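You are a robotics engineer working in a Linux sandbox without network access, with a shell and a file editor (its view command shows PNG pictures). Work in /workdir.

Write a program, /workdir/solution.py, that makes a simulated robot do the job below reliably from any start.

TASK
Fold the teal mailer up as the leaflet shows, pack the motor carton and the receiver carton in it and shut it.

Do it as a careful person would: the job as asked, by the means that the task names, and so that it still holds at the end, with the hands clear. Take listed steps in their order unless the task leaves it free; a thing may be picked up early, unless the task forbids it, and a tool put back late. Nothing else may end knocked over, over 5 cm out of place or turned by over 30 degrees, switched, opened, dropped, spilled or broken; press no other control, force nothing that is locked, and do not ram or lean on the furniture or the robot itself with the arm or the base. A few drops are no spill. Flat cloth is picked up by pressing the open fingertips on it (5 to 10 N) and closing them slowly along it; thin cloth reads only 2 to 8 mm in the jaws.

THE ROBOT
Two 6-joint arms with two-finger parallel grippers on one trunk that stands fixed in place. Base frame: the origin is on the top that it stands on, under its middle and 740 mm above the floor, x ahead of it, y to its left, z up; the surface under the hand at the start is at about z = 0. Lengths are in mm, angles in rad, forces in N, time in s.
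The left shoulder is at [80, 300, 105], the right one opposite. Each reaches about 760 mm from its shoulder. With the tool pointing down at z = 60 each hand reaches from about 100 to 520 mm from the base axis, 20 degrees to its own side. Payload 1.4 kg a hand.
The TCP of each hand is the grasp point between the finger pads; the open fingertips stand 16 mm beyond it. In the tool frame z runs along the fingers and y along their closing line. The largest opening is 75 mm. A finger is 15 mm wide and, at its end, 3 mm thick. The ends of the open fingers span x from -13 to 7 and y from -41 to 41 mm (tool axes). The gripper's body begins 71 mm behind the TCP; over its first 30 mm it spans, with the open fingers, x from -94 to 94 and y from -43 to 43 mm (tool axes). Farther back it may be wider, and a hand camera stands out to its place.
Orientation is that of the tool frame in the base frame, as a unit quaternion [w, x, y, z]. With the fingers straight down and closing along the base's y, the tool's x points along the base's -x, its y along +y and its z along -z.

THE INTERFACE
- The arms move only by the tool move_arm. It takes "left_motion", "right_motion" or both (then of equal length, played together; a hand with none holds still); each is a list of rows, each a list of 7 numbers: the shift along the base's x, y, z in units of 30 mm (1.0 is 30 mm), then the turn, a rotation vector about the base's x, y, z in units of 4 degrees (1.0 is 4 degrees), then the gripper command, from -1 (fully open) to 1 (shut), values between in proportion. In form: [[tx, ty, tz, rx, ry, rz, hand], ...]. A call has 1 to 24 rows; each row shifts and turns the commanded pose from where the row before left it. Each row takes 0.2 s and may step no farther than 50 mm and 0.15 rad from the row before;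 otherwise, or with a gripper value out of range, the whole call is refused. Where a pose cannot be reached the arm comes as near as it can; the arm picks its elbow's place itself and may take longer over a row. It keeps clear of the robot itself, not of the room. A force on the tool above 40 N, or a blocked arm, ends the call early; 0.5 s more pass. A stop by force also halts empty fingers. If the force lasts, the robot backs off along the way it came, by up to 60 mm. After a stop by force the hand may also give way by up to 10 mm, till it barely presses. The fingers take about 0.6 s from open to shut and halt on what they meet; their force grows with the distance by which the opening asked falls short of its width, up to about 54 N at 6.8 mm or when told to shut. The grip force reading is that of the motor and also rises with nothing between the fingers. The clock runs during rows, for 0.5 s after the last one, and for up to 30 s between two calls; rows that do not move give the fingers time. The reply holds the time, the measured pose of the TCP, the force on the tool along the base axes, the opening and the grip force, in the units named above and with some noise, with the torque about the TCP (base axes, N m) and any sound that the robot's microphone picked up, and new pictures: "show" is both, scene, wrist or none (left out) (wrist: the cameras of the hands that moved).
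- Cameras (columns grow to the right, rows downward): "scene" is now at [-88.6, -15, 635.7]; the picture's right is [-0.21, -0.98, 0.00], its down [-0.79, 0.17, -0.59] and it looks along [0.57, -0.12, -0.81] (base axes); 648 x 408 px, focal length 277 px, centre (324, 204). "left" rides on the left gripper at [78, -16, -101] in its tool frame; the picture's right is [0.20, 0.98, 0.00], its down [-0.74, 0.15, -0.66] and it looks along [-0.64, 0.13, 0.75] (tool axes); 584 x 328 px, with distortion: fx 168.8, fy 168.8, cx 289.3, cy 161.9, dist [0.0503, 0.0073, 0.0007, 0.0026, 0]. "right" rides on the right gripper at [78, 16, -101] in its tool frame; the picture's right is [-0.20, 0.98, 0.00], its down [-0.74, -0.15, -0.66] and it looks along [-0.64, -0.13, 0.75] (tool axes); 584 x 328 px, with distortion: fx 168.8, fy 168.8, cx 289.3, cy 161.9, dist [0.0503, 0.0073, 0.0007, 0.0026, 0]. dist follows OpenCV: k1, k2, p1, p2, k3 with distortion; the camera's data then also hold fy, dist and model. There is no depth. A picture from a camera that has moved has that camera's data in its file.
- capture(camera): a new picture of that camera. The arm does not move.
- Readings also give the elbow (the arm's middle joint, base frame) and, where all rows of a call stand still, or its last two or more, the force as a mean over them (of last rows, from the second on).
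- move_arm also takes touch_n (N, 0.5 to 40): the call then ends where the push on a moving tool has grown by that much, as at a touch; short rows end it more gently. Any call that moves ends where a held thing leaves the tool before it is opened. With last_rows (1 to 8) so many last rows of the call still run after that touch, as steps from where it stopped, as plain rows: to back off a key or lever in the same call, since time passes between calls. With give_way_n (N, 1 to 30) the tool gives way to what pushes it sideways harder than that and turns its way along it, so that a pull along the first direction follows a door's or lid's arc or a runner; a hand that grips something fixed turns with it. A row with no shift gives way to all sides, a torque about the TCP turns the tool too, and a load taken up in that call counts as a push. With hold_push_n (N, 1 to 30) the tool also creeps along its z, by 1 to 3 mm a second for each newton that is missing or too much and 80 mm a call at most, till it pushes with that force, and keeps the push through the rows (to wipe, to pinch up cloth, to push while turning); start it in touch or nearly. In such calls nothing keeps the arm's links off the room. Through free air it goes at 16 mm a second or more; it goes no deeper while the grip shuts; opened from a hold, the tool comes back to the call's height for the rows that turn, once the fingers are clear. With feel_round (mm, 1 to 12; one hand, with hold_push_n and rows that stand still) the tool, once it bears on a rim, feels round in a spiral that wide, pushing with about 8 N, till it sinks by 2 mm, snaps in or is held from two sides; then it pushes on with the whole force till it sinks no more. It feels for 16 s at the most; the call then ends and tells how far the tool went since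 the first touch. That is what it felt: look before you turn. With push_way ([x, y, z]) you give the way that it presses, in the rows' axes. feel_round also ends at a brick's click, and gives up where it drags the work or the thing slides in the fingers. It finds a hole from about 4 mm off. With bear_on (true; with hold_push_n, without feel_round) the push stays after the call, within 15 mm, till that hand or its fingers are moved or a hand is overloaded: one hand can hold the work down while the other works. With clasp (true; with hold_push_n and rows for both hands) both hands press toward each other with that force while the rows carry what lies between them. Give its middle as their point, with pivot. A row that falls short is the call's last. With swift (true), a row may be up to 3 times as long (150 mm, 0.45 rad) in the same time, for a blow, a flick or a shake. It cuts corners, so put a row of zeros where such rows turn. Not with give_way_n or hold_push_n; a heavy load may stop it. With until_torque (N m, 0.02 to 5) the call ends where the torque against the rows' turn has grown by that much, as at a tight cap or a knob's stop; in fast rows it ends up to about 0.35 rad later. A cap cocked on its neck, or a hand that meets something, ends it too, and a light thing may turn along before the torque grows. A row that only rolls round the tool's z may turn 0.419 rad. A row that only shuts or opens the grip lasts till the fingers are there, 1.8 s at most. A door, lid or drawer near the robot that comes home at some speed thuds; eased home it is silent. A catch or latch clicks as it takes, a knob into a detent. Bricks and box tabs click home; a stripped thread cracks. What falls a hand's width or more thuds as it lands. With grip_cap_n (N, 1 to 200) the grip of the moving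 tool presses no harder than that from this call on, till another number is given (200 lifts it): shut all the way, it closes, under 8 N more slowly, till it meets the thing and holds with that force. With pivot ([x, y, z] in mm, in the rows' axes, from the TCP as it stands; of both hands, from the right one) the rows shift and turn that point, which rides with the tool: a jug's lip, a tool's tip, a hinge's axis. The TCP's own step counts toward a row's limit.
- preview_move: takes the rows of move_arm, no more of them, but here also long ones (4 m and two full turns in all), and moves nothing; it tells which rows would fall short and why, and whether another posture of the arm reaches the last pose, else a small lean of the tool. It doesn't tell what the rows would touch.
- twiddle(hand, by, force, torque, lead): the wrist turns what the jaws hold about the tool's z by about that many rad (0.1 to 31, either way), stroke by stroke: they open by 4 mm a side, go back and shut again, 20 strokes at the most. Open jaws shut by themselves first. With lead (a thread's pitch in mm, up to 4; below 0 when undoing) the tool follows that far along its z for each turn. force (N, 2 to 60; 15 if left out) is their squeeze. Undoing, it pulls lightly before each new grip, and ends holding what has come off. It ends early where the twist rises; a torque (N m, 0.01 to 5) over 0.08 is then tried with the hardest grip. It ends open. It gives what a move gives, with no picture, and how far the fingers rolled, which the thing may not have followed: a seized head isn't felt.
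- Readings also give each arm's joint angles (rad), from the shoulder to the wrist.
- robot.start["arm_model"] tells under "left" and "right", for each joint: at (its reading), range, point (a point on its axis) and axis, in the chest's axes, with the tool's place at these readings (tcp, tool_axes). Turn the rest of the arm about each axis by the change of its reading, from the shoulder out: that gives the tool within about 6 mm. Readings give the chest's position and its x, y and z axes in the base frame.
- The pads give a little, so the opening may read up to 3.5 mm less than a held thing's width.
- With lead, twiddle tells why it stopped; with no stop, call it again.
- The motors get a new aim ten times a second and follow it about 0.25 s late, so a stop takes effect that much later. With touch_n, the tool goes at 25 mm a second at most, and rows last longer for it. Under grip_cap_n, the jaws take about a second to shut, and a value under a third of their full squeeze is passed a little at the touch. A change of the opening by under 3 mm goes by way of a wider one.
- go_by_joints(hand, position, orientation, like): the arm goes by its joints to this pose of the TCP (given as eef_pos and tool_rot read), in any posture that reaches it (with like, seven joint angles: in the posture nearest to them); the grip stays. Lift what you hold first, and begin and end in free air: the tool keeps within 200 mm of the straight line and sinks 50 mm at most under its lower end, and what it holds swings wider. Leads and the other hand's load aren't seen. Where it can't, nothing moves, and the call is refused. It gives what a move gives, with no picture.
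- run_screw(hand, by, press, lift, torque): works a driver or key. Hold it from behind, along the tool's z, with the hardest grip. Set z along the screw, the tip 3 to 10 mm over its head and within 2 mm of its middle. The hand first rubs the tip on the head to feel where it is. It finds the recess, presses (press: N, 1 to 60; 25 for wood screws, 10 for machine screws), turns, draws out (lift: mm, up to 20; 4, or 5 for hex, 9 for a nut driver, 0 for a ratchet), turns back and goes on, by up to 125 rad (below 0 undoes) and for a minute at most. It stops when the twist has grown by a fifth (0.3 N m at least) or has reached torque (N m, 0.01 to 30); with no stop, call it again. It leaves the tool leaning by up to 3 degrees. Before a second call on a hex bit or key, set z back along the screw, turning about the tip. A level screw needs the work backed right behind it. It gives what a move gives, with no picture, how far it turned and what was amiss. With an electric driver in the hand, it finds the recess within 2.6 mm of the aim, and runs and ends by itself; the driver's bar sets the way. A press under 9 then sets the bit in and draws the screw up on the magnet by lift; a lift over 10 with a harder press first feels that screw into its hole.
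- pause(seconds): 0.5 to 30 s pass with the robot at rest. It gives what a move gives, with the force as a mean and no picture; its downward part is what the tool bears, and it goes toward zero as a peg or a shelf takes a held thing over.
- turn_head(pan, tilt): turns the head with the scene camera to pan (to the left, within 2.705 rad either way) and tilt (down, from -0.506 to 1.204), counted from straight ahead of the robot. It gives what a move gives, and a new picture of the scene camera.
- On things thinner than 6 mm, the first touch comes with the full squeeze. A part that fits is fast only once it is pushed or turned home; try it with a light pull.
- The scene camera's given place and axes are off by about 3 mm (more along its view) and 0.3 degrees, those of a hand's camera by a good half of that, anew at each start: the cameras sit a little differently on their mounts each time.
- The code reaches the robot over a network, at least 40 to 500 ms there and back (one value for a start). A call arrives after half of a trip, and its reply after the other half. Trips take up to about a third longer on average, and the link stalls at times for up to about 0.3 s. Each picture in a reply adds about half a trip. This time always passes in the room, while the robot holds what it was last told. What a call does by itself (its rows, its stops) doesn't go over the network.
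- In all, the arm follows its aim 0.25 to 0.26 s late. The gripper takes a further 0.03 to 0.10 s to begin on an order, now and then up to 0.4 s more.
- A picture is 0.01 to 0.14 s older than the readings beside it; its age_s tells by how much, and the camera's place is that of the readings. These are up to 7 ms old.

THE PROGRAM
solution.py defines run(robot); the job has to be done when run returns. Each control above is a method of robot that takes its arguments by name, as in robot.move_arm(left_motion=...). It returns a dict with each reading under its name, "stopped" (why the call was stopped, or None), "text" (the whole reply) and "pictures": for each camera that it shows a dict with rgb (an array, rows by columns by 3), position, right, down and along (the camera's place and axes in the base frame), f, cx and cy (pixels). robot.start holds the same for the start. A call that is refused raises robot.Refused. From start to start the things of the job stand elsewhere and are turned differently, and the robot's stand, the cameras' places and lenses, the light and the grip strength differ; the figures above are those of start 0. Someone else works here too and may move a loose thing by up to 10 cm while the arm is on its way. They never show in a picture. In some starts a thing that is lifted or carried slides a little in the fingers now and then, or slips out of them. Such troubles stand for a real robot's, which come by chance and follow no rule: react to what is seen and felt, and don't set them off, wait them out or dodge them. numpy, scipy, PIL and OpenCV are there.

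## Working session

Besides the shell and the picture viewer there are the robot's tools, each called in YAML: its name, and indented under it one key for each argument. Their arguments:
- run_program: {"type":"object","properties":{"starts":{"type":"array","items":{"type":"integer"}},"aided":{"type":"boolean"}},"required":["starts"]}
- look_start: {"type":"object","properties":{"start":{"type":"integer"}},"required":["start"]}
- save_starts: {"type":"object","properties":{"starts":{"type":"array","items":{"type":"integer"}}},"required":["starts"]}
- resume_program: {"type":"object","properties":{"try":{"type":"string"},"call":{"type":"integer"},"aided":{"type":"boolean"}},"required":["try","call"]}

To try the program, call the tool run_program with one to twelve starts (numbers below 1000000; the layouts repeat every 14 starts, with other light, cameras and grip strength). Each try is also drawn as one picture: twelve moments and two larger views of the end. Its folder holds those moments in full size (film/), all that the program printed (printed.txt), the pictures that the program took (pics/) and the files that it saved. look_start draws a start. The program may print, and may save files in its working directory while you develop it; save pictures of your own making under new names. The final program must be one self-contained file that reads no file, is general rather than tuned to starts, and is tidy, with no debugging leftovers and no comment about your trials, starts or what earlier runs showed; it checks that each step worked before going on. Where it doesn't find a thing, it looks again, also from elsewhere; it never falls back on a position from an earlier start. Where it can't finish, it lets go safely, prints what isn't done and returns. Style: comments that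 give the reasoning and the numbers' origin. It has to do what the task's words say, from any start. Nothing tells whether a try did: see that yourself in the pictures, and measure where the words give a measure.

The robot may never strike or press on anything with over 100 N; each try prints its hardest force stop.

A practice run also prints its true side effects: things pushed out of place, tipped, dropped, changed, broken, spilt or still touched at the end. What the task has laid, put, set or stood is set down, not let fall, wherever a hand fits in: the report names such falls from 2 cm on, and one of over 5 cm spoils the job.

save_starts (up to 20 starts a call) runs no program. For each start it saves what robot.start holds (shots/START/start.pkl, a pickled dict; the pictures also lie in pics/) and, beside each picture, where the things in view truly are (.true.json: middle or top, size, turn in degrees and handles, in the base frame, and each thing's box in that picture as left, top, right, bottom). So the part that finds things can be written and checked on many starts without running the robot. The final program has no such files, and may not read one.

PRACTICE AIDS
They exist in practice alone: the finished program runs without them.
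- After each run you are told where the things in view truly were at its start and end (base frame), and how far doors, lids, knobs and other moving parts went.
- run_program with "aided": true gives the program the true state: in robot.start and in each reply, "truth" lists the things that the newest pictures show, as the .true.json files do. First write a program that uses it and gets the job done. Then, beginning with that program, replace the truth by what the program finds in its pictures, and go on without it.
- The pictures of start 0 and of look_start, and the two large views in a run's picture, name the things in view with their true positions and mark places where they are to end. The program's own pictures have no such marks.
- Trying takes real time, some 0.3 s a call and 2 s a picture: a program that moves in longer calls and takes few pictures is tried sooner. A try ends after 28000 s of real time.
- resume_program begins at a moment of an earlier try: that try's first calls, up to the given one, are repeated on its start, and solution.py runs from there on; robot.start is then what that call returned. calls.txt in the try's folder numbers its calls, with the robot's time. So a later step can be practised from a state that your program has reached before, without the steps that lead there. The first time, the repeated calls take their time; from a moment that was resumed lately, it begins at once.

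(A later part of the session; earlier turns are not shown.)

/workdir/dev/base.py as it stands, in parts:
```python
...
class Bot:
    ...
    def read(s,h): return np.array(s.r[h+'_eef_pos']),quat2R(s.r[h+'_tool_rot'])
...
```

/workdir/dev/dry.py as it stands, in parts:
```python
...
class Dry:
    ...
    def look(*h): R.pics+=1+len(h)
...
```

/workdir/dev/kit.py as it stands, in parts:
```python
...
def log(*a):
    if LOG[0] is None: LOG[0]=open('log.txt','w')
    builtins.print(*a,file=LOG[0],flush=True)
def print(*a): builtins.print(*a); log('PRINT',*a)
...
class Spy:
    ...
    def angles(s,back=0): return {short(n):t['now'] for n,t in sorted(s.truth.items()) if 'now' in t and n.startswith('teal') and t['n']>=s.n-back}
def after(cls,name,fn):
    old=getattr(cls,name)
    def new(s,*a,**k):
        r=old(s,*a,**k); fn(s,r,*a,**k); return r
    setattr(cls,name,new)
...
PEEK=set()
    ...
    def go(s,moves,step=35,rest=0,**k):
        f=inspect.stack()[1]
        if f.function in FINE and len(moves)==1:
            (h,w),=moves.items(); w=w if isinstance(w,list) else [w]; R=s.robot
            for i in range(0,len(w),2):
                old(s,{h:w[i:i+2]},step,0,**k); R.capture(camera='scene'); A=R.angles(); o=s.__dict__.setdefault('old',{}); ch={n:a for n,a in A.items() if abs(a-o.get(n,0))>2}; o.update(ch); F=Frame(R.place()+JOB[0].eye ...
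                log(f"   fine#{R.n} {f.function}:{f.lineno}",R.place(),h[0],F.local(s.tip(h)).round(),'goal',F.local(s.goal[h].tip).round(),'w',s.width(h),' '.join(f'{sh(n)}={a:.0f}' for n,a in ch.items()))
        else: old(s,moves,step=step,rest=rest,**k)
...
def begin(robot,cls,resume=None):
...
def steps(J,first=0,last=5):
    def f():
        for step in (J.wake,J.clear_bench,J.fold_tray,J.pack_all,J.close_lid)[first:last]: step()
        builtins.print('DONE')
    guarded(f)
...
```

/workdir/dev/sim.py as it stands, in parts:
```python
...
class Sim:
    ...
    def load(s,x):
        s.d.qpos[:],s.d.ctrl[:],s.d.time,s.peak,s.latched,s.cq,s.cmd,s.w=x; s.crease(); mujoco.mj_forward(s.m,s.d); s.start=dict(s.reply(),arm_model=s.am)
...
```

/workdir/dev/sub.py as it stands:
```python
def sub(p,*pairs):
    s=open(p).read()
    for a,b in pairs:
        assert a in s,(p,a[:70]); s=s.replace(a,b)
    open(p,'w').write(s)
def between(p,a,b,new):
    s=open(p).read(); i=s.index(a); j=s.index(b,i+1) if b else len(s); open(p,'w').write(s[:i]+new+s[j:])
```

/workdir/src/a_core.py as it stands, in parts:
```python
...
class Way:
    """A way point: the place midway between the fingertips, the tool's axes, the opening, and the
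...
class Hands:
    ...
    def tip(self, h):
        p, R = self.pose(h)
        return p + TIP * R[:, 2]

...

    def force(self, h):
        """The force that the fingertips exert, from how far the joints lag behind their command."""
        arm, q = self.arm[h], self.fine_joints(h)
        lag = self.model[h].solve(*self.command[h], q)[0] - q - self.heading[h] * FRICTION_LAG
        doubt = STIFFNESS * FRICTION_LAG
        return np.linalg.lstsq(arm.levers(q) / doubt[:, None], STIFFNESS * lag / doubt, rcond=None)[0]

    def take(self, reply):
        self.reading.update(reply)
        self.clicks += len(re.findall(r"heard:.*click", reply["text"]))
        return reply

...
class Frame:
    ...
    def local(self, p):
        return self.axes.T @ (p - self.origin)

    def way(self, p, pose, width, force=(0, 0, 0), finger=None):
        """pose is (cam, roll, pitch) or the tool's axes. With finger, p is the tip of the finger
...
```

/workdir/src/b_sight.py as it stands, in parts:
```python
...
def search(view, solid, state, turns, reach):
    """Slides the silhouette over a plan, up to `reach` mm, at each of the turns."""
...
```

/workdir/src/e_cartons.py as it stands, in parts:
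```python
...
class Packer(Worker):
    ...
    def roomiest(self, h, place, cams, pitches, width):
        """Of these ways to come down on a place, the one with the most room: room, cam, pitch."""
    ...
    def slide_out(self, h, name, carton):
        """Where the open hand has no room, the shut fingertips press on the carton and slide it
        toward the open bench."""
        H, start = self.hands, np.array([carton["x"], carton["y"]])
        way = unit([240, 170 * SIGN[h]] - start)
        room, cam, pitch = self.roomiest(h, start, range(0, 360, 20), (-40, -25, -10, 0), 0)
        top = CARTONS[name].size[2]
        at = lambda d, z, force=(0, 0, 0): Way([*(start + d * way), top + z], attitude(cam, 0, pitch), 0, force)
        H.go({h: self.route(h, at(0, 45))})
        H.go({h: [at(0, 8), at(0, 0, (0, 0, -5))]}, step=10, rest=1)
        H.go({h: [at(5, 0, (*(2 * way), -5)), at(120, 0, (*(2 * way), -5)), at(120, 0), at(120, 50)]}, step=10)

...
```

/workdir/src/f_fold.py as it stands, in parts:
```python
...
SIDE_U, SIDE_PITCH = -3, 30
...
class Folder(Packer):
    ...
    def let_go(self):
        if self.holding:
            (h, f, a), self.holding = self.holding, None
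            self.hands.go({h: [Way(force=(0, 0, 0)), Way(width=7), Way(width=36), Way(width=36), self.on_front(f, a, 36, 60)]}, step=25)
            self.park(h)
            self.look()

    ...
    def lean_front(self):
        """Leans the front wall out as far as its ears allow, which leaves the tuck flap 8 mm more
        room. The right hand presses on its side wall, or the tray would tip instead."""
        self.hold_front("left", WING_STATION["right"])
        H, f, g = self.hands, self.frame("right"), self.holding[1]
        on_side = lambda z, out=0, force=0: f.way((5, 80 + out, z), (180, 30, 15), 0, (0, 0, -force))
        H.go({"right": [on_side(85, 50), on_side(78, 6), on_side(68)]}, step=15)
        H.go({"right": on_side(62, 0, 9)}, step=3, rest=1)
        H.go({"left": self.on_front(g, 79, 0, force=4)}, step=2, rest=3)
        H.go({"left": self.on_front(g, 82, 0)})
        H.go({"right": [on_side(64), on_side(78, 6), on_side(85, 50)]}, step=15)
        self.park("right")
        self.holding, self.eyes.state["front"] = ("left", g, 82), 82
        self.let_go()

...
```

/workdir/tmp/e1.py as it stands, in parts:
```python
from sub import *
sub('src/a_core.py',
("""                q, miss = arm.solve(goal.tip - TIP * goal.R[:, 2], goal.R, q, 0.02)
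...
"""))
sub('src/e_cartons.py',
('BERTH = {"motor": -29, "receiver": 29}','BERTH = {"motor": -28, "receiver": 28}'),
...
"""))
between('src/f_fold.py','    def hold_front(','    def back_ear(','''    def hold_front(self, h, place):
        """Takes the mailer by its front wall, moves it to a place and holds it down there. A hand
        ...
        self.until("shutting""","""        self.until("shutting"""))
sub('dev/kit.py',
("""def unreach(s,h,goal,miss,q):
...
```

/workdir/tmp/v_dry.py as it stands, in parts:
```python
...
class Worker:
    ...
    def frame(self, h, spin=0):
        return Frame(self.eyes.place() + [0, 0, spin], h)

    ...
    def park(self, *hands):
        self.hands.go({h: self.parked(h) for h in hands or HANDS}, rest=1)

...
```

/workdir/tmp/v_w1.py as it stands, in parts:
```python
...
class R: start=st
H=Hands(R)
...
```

```bash
cd /workdir; cat > tmp/e2.py <<'E'
from sub import *
sub('src/f_fold.py',
("f.way((5, 80 + out, z), (180, 30, 15)","f.way((5, 77 + out, z), (180, 30, 15)"),
("""        H.go({"right": [on_side(85, 50), on_side(78, 6), on_side(68)]}, step=15)
        H.go({"right": on_side(62, 0, 9)}, step=3, rest=1)
""","""        H.go({"right": [on_side(85, 50), on_side(78, 9), on_side(69)]}, step=15, rest=1)
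        H.go({"right": [on_side(62), on_side(62), on_side(62, 0, 8)]}, step=3, rest=1)
"""),
("[on_side(64), on_side(78, 6), on_side(85, 50)]","[on_side(64), on_side(78, 9), on_side(85, 50)]"))
E
PYTHONPATH=dev python3 tmp/e2.py
cat src/[a-g]_*.py > tmp/all.py; python3 - <<'E'
import re,ast
s=open('/workdir/tmp/all.py').read(); t=ast.parse(s)
for n in ast.walk(t):
    if isinstance(n,(ast.FunctionDef,ast.ClassDef)) and len(re.findall(r'\b'+n.name+r'\b',s))<2 or isinstance(n,ast.FunctionDef) and n.col_offset==4 and not re.search(r'\.'+n.name+r'\b',s) and not n.name.startswith('__'): print('unused',n.name)
    if isinstance(n,ast.FunctionDef):
        used={m.id for m in ast.walk(n) if isinstance(m,ast.Name) and isinstance(m.ctx,ast.Load)}
        for a in n.args.args:
            if a.arg not in used and a.arg!='self': print('arg',n.name,a.arg)
        for m in ast.walk(n):
            if isinstance(m,ast.Name) and isinstance(m.ctx,ast.Store) and m.id not in used and m.id!='_': print('var',n.name,m.id)
E
grep -n '\.force(' tmp/all.py; grep -n 'def truth_of' -A6 dev/vkit.py; ls shots | tr '\n' ' '
```

```text
unused __getitem__
var slide_out room
arg front_wall attempt
arg swing attempt
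arg shut attempt
arg attempt n
20:def truth_of(n,cam='scene'):
21-    d=json.load(open(f'/workdir/shots/{n}/pics/000_{cam}.true.json')); d=d if isinstance(d,list) else d.get('things',d); return {t['name']:t for t in d}
22-def why(W,h,ways):
23-    arm,q=W.hands.arm[h],W.hands.joints(h); post=np.vstack([p for p,_ in POST.values()]); G={}
24-    for i,way in enumerate(ways):
25-        q,miss=arm.solve(way.tip-TIP*way.R[:,2],way.R,q); parts=body(arm,q,OPEN); m=np.degrees(np.minimum(q-arm.limits[:,0],arm.limits[:,1]-q))
26-        g={f'J{m.argmin()+1}':4*m.min()-10*miss}
0 1 10 11 12 13 2 3 4 5 6 7 8 9 
```

```bash
cd /workdir; cat > tmp/e3.py <<'E'
from sub import *
s=open('src/a_core.py').read(); a=s.index('    def force(self, h):'); b=s.index('    def take(self')
body=s[a:b]; open('src/a_core.py','w').write(s[:a]+s[b:])
import textwrap
k=open('dev/kit.py').read(); k=k.replace('def after(cls,name,fn):',textwrap.dedent(body).rstrip()+'\nHands.force=force\ndef after(cls,name,fn):',1); open('dev/kit.py','w').write(k)
sub('src/e_cartons.py',("room, cam, pitch = self.roomiest(h, start,","_, cam, pitch = self.roomiest(h, start,"))
E
PYTHONPATH=dev python3 tmp/e3.py
python3 - <<'E' > dev/lay.py
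import json
out={}
for n in range(14):
    d=json.load(open(f'/workdir/shots/{n}/pics/000_scene.true.json')); d=d if isinstance(d,list) else d.get('things',d); t={t['name']:t for t in d}['teal mailer']; out[n]=(*t['centre'][:2],t['yaw'])
print('LAY=',out)
print('''def layout(R):
    m=R.truth['teal mailer']; return min(LAY,key=lambda n:np.abs(np.array(LAY[n])-[*m['centre'][:2],m['yaw']]).sum())''')
E
head -c 600 dev/lay.py; cat > dev/n7.py <<'E'
def run(robot):
    J=begin(robot,Folder); PEEK.update(('lean_front','shut','raise_sprung_side')); L=layout(J.hands.robot); log('LAYOUT',L,J.hands.robot.truth['teal mailer'])
    done=set()
    if L in(4,9):
        old=J.seat
        def seat(h,clicks):
            if h=={4:'left',9:'right'}[L] and not done:
                done.add(1); log('SABOTAGE'); H,f=J.hands,J.frame(h); v=f.local(H.tip(h))[1]; PEEK.update(('side_wall','seat'))
                H.go({h:[Way(width=30,force=(0,0,0)),Way(width=30),f.way((SIDE_U-15,v+3,80),(180,6,SIDE_PITCH),30)]},step=20,rest=1)
                J.park(h); J.look({f"{h} {name}": 90 for name in ("outer", "top", "inner", "front ear", "back ear")})
            else: old(h,clicks)
        J.seat=seat
    if L in(3,10):
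        old2=J.lean_front
        def lean():
            if not done:
                done.add(1); log('SABOTAGE'); J.let_go(); J.eyes.state['x']-={3:9,10:14}[L]
            else: old2()
        J.lean_front=lean
    steps(J)
E
dev/b.sh lay.py n7.py; dev/v.sh dry.py 6 2 | tail -2 | cut -c1-200
```

```text
LAY= {0: (169.0, -106.0, 96.0), 1: (231.0, -61.0, 87.0), 2: (168.0, -101.0, 112.0), 3: (175.0, -112.0, 53.0), 4: (282.0, -81.0, 55.0), 5: (183.0, -43.0, 79.0), 6: (261.0, -83.0, 99.0), 7: (168.0, -59.0, 61.0), 8: (206.0, -107.0, 95.0), 9: (197.0, -100.0, 127.0), 10: (226.0, -113.0, 106.0), 11: (190.0, -40.0, 84.0), 12: (149.0, -77.0, 98.0), 13: (195.0, -122.0, 102.0)}
def layout(R):
    m=R.truth['teal mailer']; return min(LAY,key=lambda n:np.abs(np.array(LAY[n])-[*m['centre'][:2],m['yaw']]).sum())
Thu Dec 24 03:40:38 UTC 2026
slid slid stroke [ 167.7 -101.3 -157.6] stroke [195.5 -79.2 174.4] stroke [219.3 -60.4 118.4] 
 2 t 676 calls 262 pics 98 {'calibrate:955': (21, 'l elbow/wall'), 'stroke:1181': (20, 'r camera/upper arm'), 'shelve:1051': (21, 'r camera/column'), 'shelve:1054': (21, 'r camera/upper arm'), 'pick:1
```

run_program:
  starts: [100,101,102,103,104,105,106,107,108,109,110,111]
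  aided: true

```text
start 100: the program ran to its end; ended at 832 s after 432 calls; force stops 0; side effects: none; picture: runs/072_start100/film.png
truly, at the start (base frame, mm): teal mailer middle [168.0, -101.0, 2.0], turned 112.0 degrees; motor carton middle [224.0, -439.0, 10.0], turned -119.0 degrees; teal mailer inside top [164.0, -103.0, 3.0], turned 112.0 degrees; receiver carton middle [6.0, 126.0, 9.0], turned -68.0 degrees; new propeller middle [192.0, -635.0, 17.0], turned 90.0 degrees; propeller block middle [192.0, -635.0, 9.0], turned 90.0 degrees; scrap tray middle [52.0, -620.0, 11.0], turned 90.0 degrees; wire guard middle [87.0, -850.0, 93.0], turned 90.0 degrees; cracked propeller middle [87.0, -850.0, 67.0], turned 90.0 degrees; teal mailer right front ear middle [201.0, 22.0, 2.0], turned to -0.0 degrees (shut 90.0, open 0.0); teal mailer left inner wall middle [237.0, -268.0, 2.0], turned to -0.0 degrees (shut 90.0, open 0.0); teal mailer right inner wall middle [99.0, 66.0, 2.0], turned to -0.0 degrees (shut 90.0, open 0.0); teal mailer right wall top middle [112.0, 36.0, 2.0], turned to -0.0 degrees (shut 90.0, open 0.0); teal mailer front wall middle [241.0, -71.0, 2.0], turned to 0.0 degrees (shut 90.0, open 0.0); teal mailer right outer wall middle [124.0, 4.0, 2.0], turned to -0.0 degrees (shut 90.0, open 0.0); teal mailer left wall top middle [224.0, -238.0, 2.0], turned to -0.0 degrees (shut 90.0, open 0.0)
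truly, at the end (base frame, mm): teal mailer right wall top middle [228.0, -95.0, 63.0], turned to 81.5 degrees (shut 90.0, open 0.0); teal mailer left wall top middle [255.0, 63.0, 63.0], turned to 85.4 degrees (shut 90.0, open 0.0); teal mailer right outer wall middle [228.0, -99.0, 32.0], turned to 89.6 degrees (shut 90.0, open 0.0); teal mailer left outer wall middle [256.0, 66.0, 32.0], turned to 89.6 degrees (shut 90.0, open 0.0); teal mailer right inner wall middle [229.0, -92.0, 34.0], turned to 97.7 degrees (shut 90.0, open 0.0); teal mailer left inner wall middle [255.0, 59.0, 33.0], turned to 93.9 degrees (shut 90.0, open 0.0); teal mailer front wall middle [193.0, -8.0, 32.0], turned to 89.2 degrees (shut 90.0, open 0.0); teal mailer lid middle [242.0, -16.0, 60.0], turned to 91.9 degrees (shut 90.0, open 0.0); teal mailer tuck flap middle [196.0, -9.0, 31.0], turned to 87.6 degrees (shut 90.0, open 0.0); new propeller middle [192.0, -635.0, 17.0], turned 90.0 degrees; propeller block middle [192.0, -635.0, 9.0], turned 90.0 degrees; scrap tray middle [52.0, -620.0, 11.0], turned 90.0 degrees; mailer leaflet middle [-225.0, -169.0, 133.0], turned 103.0 degrees
truly, parts that move: teal mailer right front ear turns from 90 (shut) to 0 (open) degrees: -0 at the start, -21 to 161.7 on the way, 89.4 at the end; teal mailer left inner wall turns from 90 (shut) to 0 (open) degrees: -0 at the start, -0 to 109 on the way, 93.9 at the end; teal mailer right inner wall turns from 90 (shut) to 0 (open) degrees: -0 at the start, -0 to 101.2 on the way, 97.7 at the end; teal mailer right wall top turns from 90 (shut) to 0 (open) degrees: -0 at the start, -0 to 98.7 on the way, 81.5 at the end; teal mailer front wall turns from 90 (shut) to 0 (open) degrees: 0 at the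 start, 0 to 144.5 on the way, 89.2 at the end; teal mailer right outer wall turns from 90 (shut) to 0 (open) degrees: -0 at the start, -0.2 to 90.4 on the way, 89.6 at the end; teal mailer left wall top turns from 90 (shut) to 0 (open) degrees: -0 at the start, -0 to 98.9 on the way, 85.4 at the end; teal mailer left outer wall turns from 90 (shut) to 0 (open) degrees: -0 at the start, -0.1 to 90.4 on the way, 89.6 at the end
packing the motor carton: the motor carton has moved
folding the right wing: the mailer has not come along
folding the right wing: the mailer has not come along
DONE

start 101: the program ran to its end; ended at 4 s after 2 calls; force stops 0; side effects: none; picture: runs/072_start101/film.png
truly, at the start (base frame, mm): teal mailer middle [175.0, -112.0, 2.0], turned 53.0 degrees; motor carton middle [293.0, -361.0, 10.0], turned -180.0 degrees; teal mailer inside top [172.0, -110.0, 3.0], turned 53.0 degrees; receiver carton middle [257.0, 241.0, 9.0], turned -106.0 degrees; teal mailer front wall middle [238.0, -159.0, 2.0], turned to 0.0 degrees (shut 90.0, open 0.0); teal mailer left front ear middle [177.0, -240.0, 2.0], turned to -0.0 degrees (shut 90.0, open 0.0); teal mailer right front ear middle [298.0, -77.0, 2.0], turned to -0.0 degrees (shut 90.0, open 0.0); teal mailer right inner wall middle [282.0, 33.0, 2.0], turned to -0.0 degrees (shut 90.0, open 0.0); teal mailer left outer wall middle [107.0, -204.0, 2.0], turned to -0.0 degrees (shut 90.0, open 0.0); teal mailer right outer wall middle [243.0, -20.0, 2.0], turned to -0.0 degrees (shut 90.0, open 0.0); teal mailer right wall top middle [263.0, 7.0, 2.0], turned to -0.0 degrees (shut 90.0, open 0.0); teal mailer left wall top middle [87.0, -231.0, 2.0], turned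 to -0.0 degrees (shut 90.0, open 0.0); new propeller middle [242.0, -585.0, 17.0], turned 90.0 degrees; propeller block middle [242.0, -585.0, 9.0], turned 90.0 degrees; teal mailer left inner wall middle [67.0, -257.0, 2.0], turned to -0.0 degrees (shut 90.0, open 0.0); teal mailer right back ear middle [172.0, 16.0, 2.0], turned to 0.0 degrees (shut 90.0, open 0.0)
truly, at the end (base frame, mm): teal mailer middle [175.0, -112.0, 2.0], turned 53.0 degrees; motor carton middle [293.0, -361.0, 10.0], turned -180.0 degrees; teal mailer inside top [172.0, -110.0, 3.0], turned 53.0 degrees; receiver carton middle [257.0, 241.0, 9.0], turned -106.0 degrees; teal mailer left front ear middle [177.0, -240.0, 2.0], turned to -0.0 degrees (shut 90.0, open 0.0); teal mailer front wall middle [238.0, -159.0, 2.0], turned to 0.0 degrees (shut 90.0, open 0.0); teal mailer left outer wall middle [107.0, -204.0, 2.0], turned to -0.0 degrees (shut 90.0, open 0.0); teal mailer left wall top middle [87.0, -231.0, 2.0], turned to -0.0 degrees (shut 90.0, open 0.0); teal mailer left inner wall middle [67.0, -257.0, 2.0], turned to -0.0 degrees (shut 90.0, open 0.0); teal mailer right lid wing middle [105.0, 57.0, 2.0], turned to 0.0 degrees (shut 90.0, open 0.0); teal mailer right inner wall middle [282.0, 33.0, 2.0], turned to -0.0 degrees (shut 90.0, open 0.0); teal mailer right front ear middle [298.0, -77.0, 2.0], turned to -0.0 degrees (shut 90.0, open 0.0); teal mailer left back ear middle [52.0, -147.0, 2.0], turned to 0.0 degrees (shut 90.0, open 0.0); teal mailer right back ear middle [172.0, 16.0, 2.0], turned to 0.0 degrees (shut 90.0, open 0.0); teal mailer right wall top middle [263.0, 7.0, 2.0], turned to -0.0 degrees (shut 90.0, open 0.0); teal mailer back wall middle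 [111.0, -65.0, 2.0], turned to -0.0 degrees (shut 90.0, open 0.0)
truly, parts that move: teal mailer front wall turns from 90 (shut) to 0 (open) degrees: 0 at the start, 0 to 0 on the way, 0 at the end; teal mailer left front ear turns from 90 (shut) to 0 (open) degrees: -0 at the start, -0 to -0 on the way, -0 at the end; teal mailer right front ear turns from 90 (shut) to 0 (open) degrees: -0 at the start, -0 to -0 on the way, -0 at the end; teal mailer right inner wall turns from 90 (shut) to 0 (open) degrees: -0 at the start, -0 to -0 on the way, -0 at the end; teal mailer left outer wall turns from 90 (shut) to 0 (open) degrees: -0 at the start, -0 to -0 on the way, -0 at the end; teal mailer right outer wall turns from 90 (shut) to 0 (open) degrees: -0 at the start, -0 to -0 on the way, -0 at the end; teal mailer right wall top turns from 90 (shut) to 0 (open) degrees: -0 at the start, -0 to -0 on the way, -0 at the end; teal mailer left wall top turns from 90 (shut) to 0 (open) degrees: -0 at the start, -0 to -0 on the way, -0 at the end
^^^^^^^^^^^^^^^^^^^^^^^^^^^^^^^^^^^^^^^^^^^^^^^^^^^^^^^^^^^^^^^^^^^^^^^^^^^^^^^^^^^^^^^^^^^^^^^^^^^^^^^^^^^^^^^^^^^^^^^^^^^^^^^^^^^^^^^^^^^^^^^^^^^^^^^^^^^^^^^^^^^^^^^^^^^^^^^^^^^^^^^^^^^^^^^^^^^^^^^^^^^^^^^^^^^^^^^^^^^^^^^^^^^^^^^^^^^^^^^^
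AttributeError: Can't get local object 'run.<locals>.lean'

start 102: the program ran to its end; ended at 4 s after 2 calls; force stops 0; side effects: none; picture: runs/072_start102/film.png
truly, at the start (base frame, mm): teal mailer middle [282.0, -81.0, 2.0], turned 55.0 degrees; motor carton middle [251.0, -448.0, 10.0], turned -119.0 degrees; teal mailer inside top [279.0, -79.0, 3.0], turned 55.0 degrees; receiver carton middle [308.0, 159.0, 9.0], turned 37.0 degrees; scrap tray middle [152.0, -620.0, 11.0], turned 90.0 degrees; new propeller middle [292.0, -635.0, 17.0], turned 90.0 degrees; teal mailer right inner wall middle [385.0, 67.0, 2.0], turned to -0.0 degrees (shut 90.0, open 0.0); teal mailer right wall top middle [366.0, 40.0, 2.0], turned to -0.0 degrees (shut 90.0, open 0.0); teal mailer right back ear middle [276.0, 46.0, 2.0], turned to 0.0 degrees (shut 90.0, open 0.0); teal mailer right lid wing middle [207.0, 86.0, 2.0], turned to 0.0 degrees (shut 90.0, open 0.0); teal mailer right outer wall middle [347.0, 12.0, 2.0], turned to -0.0 degrees (shut 90.0, open 0.0); teal mailer left inner wall middle [179.0, -230.0, 2.0], turned to -0.0 degrees (shut 90.0, open 0.0); wire guard middle [187.0, -850.0, 93.0], turned 90.0 degrees; cracked propeller middle [187.0, -850.0, 67.0], turned 90.0 degrees; teal mailer left wall top middle [197.0, -203.0, 2.0], turned to -0.0 degrees (shut 90.0, open 0.0); teal mailer left front ear middle [288.0, -209.0, 2.0], turned to -0.0 degrees (shut 90.0, open 0.0)
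truly, at the end (base frame, mm): teal mailer middle [282.0, -81.0, 2.0], turned 55.0 degrees; motor carton middle [251.0, -448.0, 10.0], turned -119.0 degrees; teal mailer inside top [279.0, -79.0, 3.0], turned 55.0 degrees; receiver carton middle [308.0, 159.0, 9.0], turned 37.0 degrees; teal mailer left inner wall middle [179.0, -230.0, 2.0], turned to -0.0 degrees (shut 90.0, open 0.0); teal mailer left wall top middle [197.0, -203.0, 2.0], turned to -0.0 degrees (shut 90.0, open 0.0); teal mailer left outer wall middle [217.0, -175.0, 2.0], turned to -0.0 degrees (shut 90.0, open 0.0); teal mailer left front ear middle [288.0, -209.0, 2.0], turned to -0.0 degrees (shut 90.0, open 0.0); teal mailer right lid wing middle [207.0, 86.0, 2.0], turned to 0.0 degrees (shut 90.0, open 0.0); teal mailer left back ear middle [160.0, -120.0, 2.0], turned to 0.0 degrees (shut 90.0, open 0.0); teal mailer right back ear middle [276.0, 46.0, 2.0], turned to 0.0 degrees (shut 90.0, open 0.0); teal mailer front wall middle [347.0, -127.0, 2.0], turned to 0.0 degrees (shut 90.0, open 0.0); teal mailer tuck flap middle [92.0, 51.0, 2.0], turned to -0.0 degrees (shut 90.0, open 0.0); teal mailer lid middle [153.0, 9.0, 2.0], turned to -0.0 degrees (shut 90.0, open 0.0); teal mailer left lid wing middle [99.0, -69.0, 2.0], turned to 0.0 degrees (shut 90.0, open 0.0); teal mailer back wall middle [216.0, -36.0, 2.0], turned to -0.0 degrees (shut 90.0, open 0.0)
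truly, parts that move: teal mailer right inner wall turns from 90 (shut) to 0 (open) degrees: -0 at the start, -0 to -0 on the way, -0 at the end; teal mailer right wall top turns from 90 (shut) to 0 (open) degrees: -0 at the start, -0 to -0 on the way, -0 at the end; teal mailer right back ear turns from 90 (shut) to 0 (open) degrees: 0 at the start, 0 to 0 on the way, 0 at the end; teal mailer right lid wing turns from 90 (shut) to 0 (open) degrees: 0 at the start, 0 to 0 on the way, 0 at the end; teal mailer right outer wall turns from 90 (shut) to 0 (open) degrees: -0 at the start, -0 to -0 on the way, -0 at the end; teal mailer left inner wall turns from 90 (shut) to 0 (open) degrees: -0 at the start, -0 to -0 on the way, -0 at the end; teal mailer left wall top turns from 90 (shut) to 0 (open) degrees: -0 at the start, -0 to -0 on the way, -0 at the end; teal mailer left front ear turns from 90 (shut) to 0 (open) degrees: -0 at the start, -0 to -0 on the way, -0 at the end
^^^^^^^^^^^^^^^^^^^^^^^^^^^^^^^^^^^^^^^^^^^^^^^^^^^^^^^^^^^^^^^^^^^^^^^^^^^^^^^^^^^^^^^^^^^^^^^^^^^^^^^^^^^^^^^^^^^^^^^^^^^^^^^^^^^^^^^^^^^^^^^^^^^^^^^^^^^^^^^^^^^^^^^^^^^^^^^^^^^^^^^^^^^^^^^^^^^^^^^^^^^^^^^^^^^^^^^^^^^^^^^^^^^^^^^^^^^^^^^^
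AttributeError: Can't get local object 'run.<locals>.seat'

start 103: the program ran to its end; ended at 683 s after 360 calls; force stops 0; side effects: none; picture: runs/072_start103/film.png
truly, at the start (base frame, mm): teal mailer middle [183.0, -43.0, 2.0], turned 79.0 degrees; motor carton middle [268.0, -310.0, 10.0], turned -176.0 degrees; teal mailer inside top [179.0, -42.0, 3.0], turned 79.0 degrees; receiver carton middle [253.0, 306.0, 9.0], turned 109.0 degrees; teal mailer left front ear middle [241.0, -157.0, 2.0], turned to -0.0 degrees (shut 90.0, open 0.0); teal mailer right inner wall middle [217.0, 135.0, 2.0], turned to -0.0 degrees (shut 90.0, open 0.0); teal mailer left inner wall middle [149.0, -221.0, 2.0], turned to -0.0 degrees (shut 90.0, open 0.0); teal mailer right wall top middle [211.0, 102.0, 2.0], turned to -0.0 degrees (shut 90.0, open 0.0); teal mailer left wall top middle [155.0, -188.0, 2.0], turned to -0.0 degrees (shut 90.0, open 0.0); teal mailer front wall middle [261.0, -58.0, 2.0], turned to 0.0 degrees (shut 90.0, open 0.0); teal mailer left outer wall middle [162.0, -155.0, 2.0], turned to -0.0 degrees (shut 90.0, open 0.0); teal mailer right front ear middle [279.0, 42.0, 2.0], turned to -0.0 degrees (shut 90.0, open 0.0); teal mailer right outer wall middle [205.0, 69.0, 2.0], turned to -0.0 degrees (shut 90.0, open 0.0); new propeller middle [242.0, -585.0, 17.0], turned 90.0 degrees; propeller block middle [242.0, -585.0, 9.0], turned 90.0 degrees; teal mailer right back ear middle [126.0, 71.0, 2.0], turned to 0.0 degrees (shut 90.0, open 0.0)
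truly, at the end (base frame, mm): teal mailer middle [271.0, -156.0, 2.0], turned -74.0 degrees; motor carton middle [277.0, -185.0, 13.0], turned -163.0 degrees; teal mailer inside top [274.0, -155.0, 3.0], turned -74.0 degrees; receiver carton middle [262.0, -126.0, 12.0], turned 16.0 degrees; teal mailer right wall top middle [293.0, -233.0, 63.0], turned to 81.3 degrees (shut 90.0, open 0.0); teal mailer right front ear middle [267.0, -241.0, 30.0], turned to 89.4 degrees (shut 90.0, open 0.0); teal mailer right inner wall middle [292.0, -229.0, 34.0], turned to 98.0 degrees (shut 90.0, open 0.0); teal mailer right outer wall middle [294.0, -236.0, 32.0], turned to 89.6 degrees (shut 90.0, open 0.0); teal mailer right lid wing middle [341.0, -233.0, 110.0], turned to 0.1 degrees (shut 90.0, open 0.0); teal mailer front wall middle [224.0, -170.0, 32.0], turned to 90.5 degrees (shut 90.0, open 0.0); teal mailer tuck flap middle [290.0, -150.0, 170.0], turned to 59.5 degrees (shut 90.0, open 0.0); teal mailer lid middle [315.0, -143.0, 110.0], turned to 1.3 degrees (shut 90.0, open 0.0); teal mailer back wall middle [317.0, -142.0, 32.0], turned to 91.0 degrees (shut 90.0, open 0.0); teal mailer left lid wing middle [272.0, -76.0, 109.0], turned to 77.9 degrees (shut 90.0, open 0.0); teal mailer left wall top middle [248.0, -79.0, 63.0], turned to 82.6 degrees (shut 90.0, open 0.0); teal mailer left inner wall middle [249.0, -83.0, 34.0], turned to 96.7 degrees (shut 90.0, open 0.0)
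truly, parts that move: teal mailer left front ear turns from 90 (shut) to 0 (open) degrees: -0 at the start, -19.4 to 165.9 on the way, 89.4 at the end; teal mailer right inner wall turns from 90 (shut) to 0 (open) degrees: -0 at the start, -0 to 101.5 on the way, 98 at the end; teal mailer left inner wall turns from 90 (shut) to 0 (open) degrees: -0 at the start, -0 to 100.7 on the way, 96.7 at the end; teal mailer right wall top turns from 90 (shut) to 0 (open) degrees: -0 at the start, -0 to 98.8 on the way, 81.3 at the end; teal mailer left wall top turns from 90 (shut) to 0 (open) degrees: -0 at the start, -0 to 98.3 on the way, 82.6 at the end; teal mailer front wall turns from 90 (shut) to 0 (open) degrees: 0 at the start, 0 to 143.8 on the way, 90.5 at the end; teal mailer left outer wall turns from 90 (shut) to 0 (open) degrees: -0 at the start, -0.1 to 90.4 on the way, 89.6 at the end; teal mailer right front ear turns from 90 (shut) to 0 (open) degrees: -0 at the start, -19.4 to 166.7 on the way, 89.4 at the end
folding the right wing: the mailer has not come along
folding the right wing: the mailer has not come along
folding the right wing: the mailer has not come along
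^^^^^^^^^^^^^^^^^^^^^^^^^^^^^^^^^^^^^^^^^^^^^^^^^^^^^^^^^^^^^^^^^^^^^^^^^^^
  File "solution.py", line 1676, in new
    fn(s,*a,**k); return old(s,*a,**k)
                         ~~~^^^^^^^^^^
  File "solution.py", line 858, in until
    raise GiveUp(what)
<run_path>.GiveUp: folding the right wing

start 104: the program ran to its end; ended at 738 s after 385 calls; force stops 0; side effects: none; picture: runs/072_start104/film.png
truly, at the start (base frame, mm): teal mailer middle [261.0, -83.0, 2.0], turned 99.0 degrees; motor carton middle [277.0, -357.0, 10.0], turned -53.0 degrees; teal mailer inside top [257.0, -84.0, 3.0], turned 99.0 degrees; receiver carton middle [250.0, 218.0, 9.0], turned -4.0 degrees; teal mailer left inner wall middle [288.0, -262.0, 2.0], turned to -0.0 degrees (shut 90.0, open 0.0); teal mailer left front ear middle [353.0, -171.0, 2.0], turned to -0.0 degrees (shut 90.0, open 0.0); teal mailer left wall top middle [283.0, -229.0, 2.0], turned to -0.0 degrees (shut 90.0, open 0.0); teal mailer left outer wall middle [278.0, -196.0, 2.0], turned to -0.0 degrees (shut 90.0, open 0.0); teal mailer left back ear middle [199.0, -195.0, 2.0], turned to 0.0 degrees (shut 90.0, open 0.0); teal mailer front wall middle [339.0, -71.0, 2.0], turned to 0.0 degrees (shut 90.0, open 0.0); teal mailer right inner wall middle [233.0, 96.0, 2.0], turned to -0.0 degrees (shut 90.0, open 0.0); teal mailer right front ear middle [322.0, 29.0, 2.0], turned to -0.0 degrees (shut 90.0, open 0.0); teal mailer right wall top middle [238.0, 63.0, 2.0], turned to -0.0 degrees (shut 90.0, open 0.0); teal mailer left lid wing middle [120.0, -200.0, 2.0], turned to 0.0 degrees (shut 90.0, open 0.0); teal mailer back wall middle [182.0, -95.0, 2.0], turned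 to -0.0 degrees (shut 90.0, open 0.0); teal mailer right outer wall middle [243.0, 30.0, 2.0], turned to -0.0 degrees (shut 90.0, open 0.0)
truly, at the end (base frame, mm): teal mailer right wall top middle [230.0, -97.0, 63.0], turned to 84.5 degrees (shut 90.0, open 0.0); teal mailer left wall top middle [259.0, 61.0, 63.0], turned to 84.3 degrees (shut 90.0, open 0.0); teal mailer right outer wall middle [229.0, -100.0, 32.0], turned to 89.6 degrees (shut 90.0, open 0.0); teal mailer left outer wall middle [260.0, 64.0, 32.0], turned to 89.6 degrees (shut 90.0, open 0.0); teal mailer right inner wall middle [230.0, -93.0, 34.0], turned to 94.8 degrees (shut 90.0, open 0.0); teal mailer left inner wall middle [259.0, 57.0, 34.0], turned to 95.0 degrees (shut 90.0, open 0.0); teal mailer front wall middle [196.0, -9.0, 32.0], turned to 89.2 degrees (shut 90.0, open 0.0); teal mailer lid middle [245.0, -18.0, 60.0], turned to 92.0 degrees (shut 90.0, open 0.0); teal mailer tuck flap middle [199.0, -10.0, 31.0], turned to 87.5 degrees (shut 90.0, open 0.0); scrap tray middle [152.0, -620.0, 11.0], turned 90.0 degrees; new propeller middle [292.0, -635.0, 17.0], turned 90.0 degrees; propeller block middle [292.0, -635.0, 9.0], turned 90.0 degrees; mailer leaflet middle [-171.0, -65.0, 133.0], turned 86.0 degrees
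truly, parts that move: teal mailer left inner wall turns from 90 (shut) to 0 (open) degrees: -0 at the start, -0 to 99.6 on the way, 95 at the end; teal mailer left front ear turns from 90 (shut) to 0 (open) degrees: -0 at the start, -20.7 to 161.8 on the way, 89.4 at the end; teal mailer left wall top turns from 90 (shut) to 0 (open) degrees: -0 at the start, -0 to 99.3 on the way, 84.3 at the end; teal mailer left outer wall turns from 90 (shut) to 0 (open) degrees: -0 at the start, -0.1 to 90.4 on the way, 89.6 at the end; teal mailer left back ear turns from 90 (shut) to 0 (open) degrees: 0 at the start, -39.9 to 171.9 on the way, 89.4 at the end; teal mailer front wall turns from 90 (shut) to 0 (open) degrees: 0 at the start, 0 to 144.4 on the way, 89.2 at the end; teal mailer right inner wall turns from 90 (shut) to 0 (open) degrees: -0 at the start, -0 to 109.1 on the way, 94.8 at the end; teal mailer right front ear turns from 90 (shut) to 0 (open) degrees: -0 at the start, -20.7 to 166.5 on the way, 89.4 at the end
folding the right wing: the mailer has not come along
folding the right wing: the mailer has not come along
DONE

start 105: the program ran to its end; ended at 803 s after 358 calls; force stops 0; side effects: none; picture: runs/072_start105/film.png
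truly, at the start (base frame, mm): teal mailer middle [168.0, -59.0, 2.0], turned 61.0 degrees; motor carton middle [264.0, -241.0, 10.0], turned -136.0 degrees; teal mailer inside top [164.0, -58.0, 3.0], turned 61.0 degrees; receiver carton middle [101.0, 179.0, 9.0], turned 1.0 degrees; teal mailer right inner wall middle [255.0, 99.0, 2.0], turned to -0.0 degrees (shut 90.0, open 0.0); teal mailer left front ear middle [187.0, -186.0, 2.0], turned to -0.0 degrees (shut 90.0, open 0.0); teal mailer front wall middle [237.0, -98.0, 2.0], turned to 0.0 degrees (shut 90.0, open 0.0); teal mailer right wall top middle [239.0, 70.0, 2.0], turned to -0.0 degrees (shut 90.0, open 0.0); teal mailer right outer wall middle [223.0, 40.0, 2.0], turned to -0.0 degrees (shut 90.0, open 0.0); teal mailer right front ear middle [285.0, -8.0, 2.0], turned to -0.0 degrees (shut 90.0, open 0.0); teal mailer left outer wall middle [113.0, -159.0, 2.0], turned to -0.0 degrees (shut 90.0, open 0.0); teal mailer left wall top middle [96.0, -189.0, 2.0], turned to -0.0 degrees (shut 90.0, open 0.0); new propeller middle [242.0, -585.0, 17.0], turned 90.0 degrees; teal mailer left inner wall middle [80.0, -218.0, 2.0], turned to -0.0 degrees (shut 90.0, open 0.0); propeller block middle [242.0, -585.0, 9.0], turned 90.0 degrees; teal mailer right back ear middle [148.0, 67.0, 2.0], turned to 0.0 degrees (shut 90.0, open 0.0)
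truly, at the end (base frame, mm): teal mailer middle [262.0, -175.0, 2.0], turned -74.0 degrees; motor carton middle [265.0, -210.0, 13.0], turned -163.0 degrees; teal mailer inside top [266.0, -174.0, 3.0], turned -74.0 degrees; receiver carton middle [260.0, -147.0, 12.0], turned 16.0 degrees; teal mailer right wall top middle [284.0, -252.0, 63.0], turned to 82.5 degrees (shut 90.0, open 0.0); teal mailer right front ear middle [258.0, -260.0, 30.0], turned to 89.4 degrees (shut 90.0, open 0.0); teal mailer right inner wall middle [283.0, -249.0, 34.0], turned to 96.8 degrees (shut 90.0, open 0.0); teal mailer right outer wall middle [285.0, -255.0, 32.0], turned to 89.6 degrees (shut 90.0, open 0.0); teal mailer right lid wing middle [334.0, -252.0, 110.0], turned to 0.1 degrees (shut 90.0, open 0.0); teal mailer front wall middle [215.0, -188.0, 32.0], turned to 90.9 degrees (shut 90.0, open 0.0); teal mailer tuck flap middle [286.0, -168.0, 170.0], turned to 61.2 degrees (shut 90.0, open 0.0); teal mailer lid middle [308.0, -162.0, 110.0], turned to -1.3 degrees (shut 90.0, open 0.0); teal mailer back wall middle [309.0, -162.0, 32.0], turned to 91.1 degrees (shut 90.0, open 0.0); teal mailer left lid wing middle [267.0, -98.0, 110.0], turned to 88.9 degrees (shut 90.0, open 0.0); teal mailer left wall top middle [240.0, -98.0, 63.0], turned to 86.3 degrees (shut 90.0, open 0.0); teal mailer left inner wall middle [241.0, -102.0, 33.0], turned to 93.0 degrees (shut 90.0, open 0.0)
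truly, parts that move: teal mailer right inner wall turns from 90 (shut) to 0 (open) degrees: -0 at the start, -0 to 108.5 on the way, 96.8 at the end; teal mailer left front ear turns from 90 (shut) to 0 (open) degrees: -0 at the start, -20.2 to 162.7 on the way, 89.4 at the end; teal mailer front wall turns from 90 (shut) to 0 (open) degrees: 0 at the start, 0 to 144.3 on the way, 90.9 at the end; teal mailer right wall top turns from 90 (shut) to 0 (open) degrees: -0 at the start, -0 to 98.5 on the way, 82.5 at the end; teal mailer right outer wall turns from 90 (shut) to 0 (open) degrees: -0 at the start, -0 to 90.4 on the way, 89.6 at the end; teal mailer right front ear turns from 90 (shut) to 0 (open) degrees: -0 at the start, -20.2 to 160.8 on the way, 89.4 at the end; teal mailer left outer wall turns from 90 (shut) to 0 (open) degrees: -0 at the start, -0.1 to 90.4 on the way, 89.6 at the end; teal mailer left wall top turns from 90 (shut) to 0 (open) degrees: -0 at the start, -0 to 98.9 on the way, 86.3 at the end
folding the right wing: the mailer has not come along
folding the right wing: the mailer has not come along
folding the right wing: the mailer has not come along
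^^^^^^^^^^^^^^^^^^^^^^^^^^^^^^^^^^^^^^^^^^^^^^^^^^^^^^^^^^^^^^^^^^^^^^^^^^^
  File "solution.py", line 1676, in new
    fn(s,*a,**k); return old(s,*a,**k)
                         ~~~^^^^^^^^^^
  File "solution.py", line 858, in until
    raise GiveUp(what)
<run_path>.GiveUp: folding the right wing

start 106: the program ran to its end; ended at 776 s after 372 calls; force stops 0; side effects: none; picture: runs/072_start106/film.png
truly, at the start (base frame, mm): teal mailer middle [206.0, -107.0, 2.0], turned 95.0 degrees; motor carton middle [228.0, -418.0, 10.0], turned 145.0 degrees; teal mailer inside top [202.0, -108.0, 3.0], turned 95.0 degrees; receiver carton middle [1.0, 131.0, 9.0], turned 98.0 degrees; new propeller middle [192.0, -635.0, 17.0], turned 90.0 degrees; propeller block middle [192.0, -635.0, 9.0], turned 90.0 degrees; scrap tray middle [52.0, -620.0, 11.0], turned 90.0 degrees; wire guard middle [87.0, -850.0, 93.0], turned 90.0 degrees; cracked propeller middle [87.0, -850.0, 67.0], turned 90.0 degrees; teal mailer right inner wall middle [190.0, 73.0, 2.0], turned to -0.0 degrees (shut 90.0, open 0.0); teal mailer right front ear middle [275.0, 0.0, 2.0], turned to -0.0 degrees (shut 90.0, open 0.0); teal mailer right wall top middle [193.0, 40.0, 2.0], turned to -0.0 degrees (shut 90.0, open 0.0); teal mailer left inner wall middle [222.0, -287.0, 2.0], turned to -0.0 degrees (shut 90.0, open 0.0); teal mailer right outer wall middle [196.0, 6.0, 2.0], turned to -0.0 degrees (shut 90.0, open 0.0); teal mailer left wall top middle [219.0, -255.0, 2.0], turned to -0.0 degrees (shut 90.0, open 0.0); teal mailer left outer wall middle [216.0, -221.0, 2.0], turned to -0.0 degrees (shut 90.0, open 0.0)
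truly, at the end (base frame, mm): teal mailer right wall top middle [240.0, -103.0, 63.0], turned to 81.6 degrees (shut 90.0, open 0.0); teal mailer left wall top middle [264.0, 55.0, 63.0], turned to 82.6 degrees (shut 90.0, open 0.0); teal mailer right outer wall middle [240.0, -107.0, 32.0], turned to 89.6 degrees (shut 90.0, open 0.0); teal mailer right inner wall middle [241.0, -100.0, 34.0], turned to 97.6 degrees (shut 90.0, open 0.0); teal mailer left outer wall middle [264.0, 59.0, 32.0], turned to 89.6 degrees (shut 90.0, open 0.0); teal mailer left inner wall middle [263.0, 52.0, 34.0], turned to 96.7 degrees (shut 90.0, open 0.0); teal mailer lid middle [253.0, -24.0, 60.0], turned to 92.1 degrees (shut 90.0, open 0.0); teal mailer front wall middle [203.0, -17.0, 32.0], turned to 89.0 degrees (shut 90.0, open 0.0); teal mailer tuck flap middle [206.0, -17.0, 31.0], turned to 87.4 degrees (shut 90.0, open 0.0); new propeller middle [192.0, -635.0, 17.0], turned 90.0 degrees; propeller block middle [192.0, -635.0, 9.0], turned 90.0 degrees; scrap tray middle [52.0, -620.0, 11.0], turned 90.0 degrees
truly, parts that move: teal mailer right inner wall turns from 90 (shut) to 0 (open) degrees: -0 at the start, -0 to 109.5 on the way, 97.6 at the end; teal mailer right front ear turns from 90 (shut) to 0 (open) degrees: -0 at the start, -23 to 167.7 on the way, 89.4 at the end; teal mailer right wall top turns from 90 (shut) to 0 (open) degrees: -0 at the start, -0 to 98.3 on the way, 81.6 at the end; teal mailer left inner wall turns from 90 (shut) to 0 (open) degrees: -0 at the start, -0 to 109.5 on the way, 96.7 at the end; teal mailer right outer wall turns from 90 (shut) to 0 (open) degrees: -0 at the start, -0.3 to 90.4 on the way, 89.6 at the end; teal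 mailer left wall top turns from 90 (shut) to 0 (open) degrees: -0 at the start, -0 to 99.4 on the way, 82.6 at the end; teal mailer left outer wall turns from 90 (shut) to 0 (open) degrees: -0 at the start, -0.1 to 90.4 on the way, 89.6 at the end; teal mailer left back ear turns from 90 (shut) to 0 (open) degrees: 0 at the start, -40.2 to 172 on the way, 89.4 at the end
DONE

start 107: the program ran to its end; ended at 5 s after 2 calls; force stops 0; side effects: none; picture: runs/072_start107/film.png
truly, at the start (base frame, mm): teal mailer middle [197.0, -100.0, 2.0], turned 127.0 degrees; motor carton middle [221.0, -440.0, 10.0], turned -150.0 degrees; teal mailer inside top [194.0, -103.0, 3.0], turned 127.0 degrees; receiver carton middle [170.0, 207.0, 9.0], turned -2.0 degrees; new propeller middle [242.0, -635.0, 17.0], turned 90.0 degrees; propeller block middle [242.0, -635.0, 9.0], turned 90.0 degrees; scrap tray middle [102.0, -620.0, 11.0], turned 90.0 degrees; wire guard middle [137.0, -850.0, 93.0], turned 90.0 degrees; cracked propeller middle [137.0, -850.0, 67.0], turned 90.0 degrees; teal mailer right front ear middle [199.0, 27.0, 2.0], turned to -0.0 degrees (shut 90.0, open 0.0); teal mailer left lid wing middle [127.0, -270.0, 2.0], turned to 0.0 degrees (shut 90.0, open 0.0); teal mailer front wall middle [260.0, -53.0, 2.0], turned to 0.0 degrees (shut 90.0, open 0.0); testbed leaflet middle [-137.0, -850.0, 133.0], turned 90.0 degrees; teal mailer left inner wall middle [305.0, -245.0, 2.0], turned to -0.0 degrees (shut 90.0, open 0.0); teal mailer left back ear middle [195.0, -228.0, 2.0], turned to 0.0 degrees (shut 90.0, open 0.0); teal mailer right inner wall middle [89.0, 45.0, 2.0], turned to -0.0 degrees (shut 90.0,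 open 0.0)
truly, at the end (base frame, mm): teal mailer middle [197.0, -100.0, 2.0], turned 127.0 degrees; motor carton middle [221.0, -440.0, 10.0], turned -150.0 degrees; teal mailer inside top [194.0, -103.0, 3.0], turned 127.0 degrees; receiver carton middle [170.0, 207.0, 9.0], turned -2.0 degrees; teal mailer left back ear middle [195.0, -228.0, 2.0], turned to 0.0 degrees (shut 90.0, open 0.0); teal mailer left wall top middle [285.0, -219.0, 2.0], turned to -0.0 degrees (shut 90.0, open 0.0); teal mailer left lid wing middle [127.0, -270.0, 2.0], turned to 0.0 degrees (shut 90.0, open 0.0); teal mailer left outer wall middle [265.0, -192.0, 2.0], turned to -0.0 degrees (shut 90.0, open 0.0); teal mailer left inner wall middle [305.0, -245.0, 2.0], turned to -0.0 degrees (shut 90.0, open 0.0); teal mailer back wall middle [133.0, -148.0, 2.0], turned to -0.0 degrees (shut 90.0, open 0.0); teal mailer lid middle [70.0, -194.0, 2.0], turned to -0.0 degrees (shut 90.0, open 0.0); teal mailer left front ear middle [320.0, -135.0, 2.0], turned to -0.0 degrees (shut 90.0, open 0.0); teal mailer right front ear middle [199.0, 27.0, 2.0], turned to -0.0 degrees (shut 90.0, open 0.0); teal mailer tuck flap middle [11.0, -239.0, 2.0], turned to -0.0 degrees (shut 90.0, open 0.0); teal mailer right inner wall middle [89.0, 45.0, 2.0], turned to -0.0 degrees (shut 90.0, open 0.0); teal mailer front wall middle [260.0, -53.0, 2.0], turned to 0.0 degrees (shut 90.0, open 0.0)
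truly, parts that move: teal mailer right front ear turns from 90 (shut) to 0 (open) degrees: -0 at the start, -0 to -0 on the way, -0 at the end; teal mailer left lid wing turns from 90 (shut) to 0 (open) degrees: 0 at the start, 0 to 0 on the way, 0 at the end; teal mailer front wall turns from 90 (shut) to 0 (open) degrees: 0 at the start, 0 to 0 on the way, 0 at the end; teal mailer left inner wall turns from 90 (shut) to 0 (open) degrees: -0 at the start, -0 to -0 on the way, -0 at the end; teal mailer left back ear turns from 90 (shut) to 0 (open) degrees: 0 at the start, 0 to 0 on the way, 0 at the end; teal mailer right inner wall turns from 90 (shut) to 0 (open) degrees: -0 at the start, -0 to -0 on the way, -0 at the end; teal mailer left wall top turns from 90 (shut) to 0 (open) degrees: -0 at the start, -0 to -0 on the way, -0 at the end; teal mailer left outer wall turns from 90 (shut) to 0 (open) degrees: -0 at the start, -0 to -0 on the way, -0 at the end
^^^^^^^^^^^^^^^^^^^^^^^^^^^^^^^^^^^^^^^^^^^^^^^^^^^^^^^^^^^^^^^^^^^^^^^^^^^^^^^^^^^^^^^^^^^^^^^^^^^^^^^^^^^^^^^^^^^^^^^^^^^^^^^^^^^^^^^^^^^^^^^^^^^^^^^^^^^^^^^^^^^^^^^^^^^^^^^^^^^^^^^^^^^^^^^^^^^^^^^^^^^^^^^^^^^^^^^^^^^^^^^^^^^^^^^^^^^^^^^^
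AttributeError: Can't get local object 'run.<locals>.seat'

start 108: the program ran to its end; ended at 6 s after 2 calls; force stops 0; side effects: none; picture: runs/072_start108/film.png
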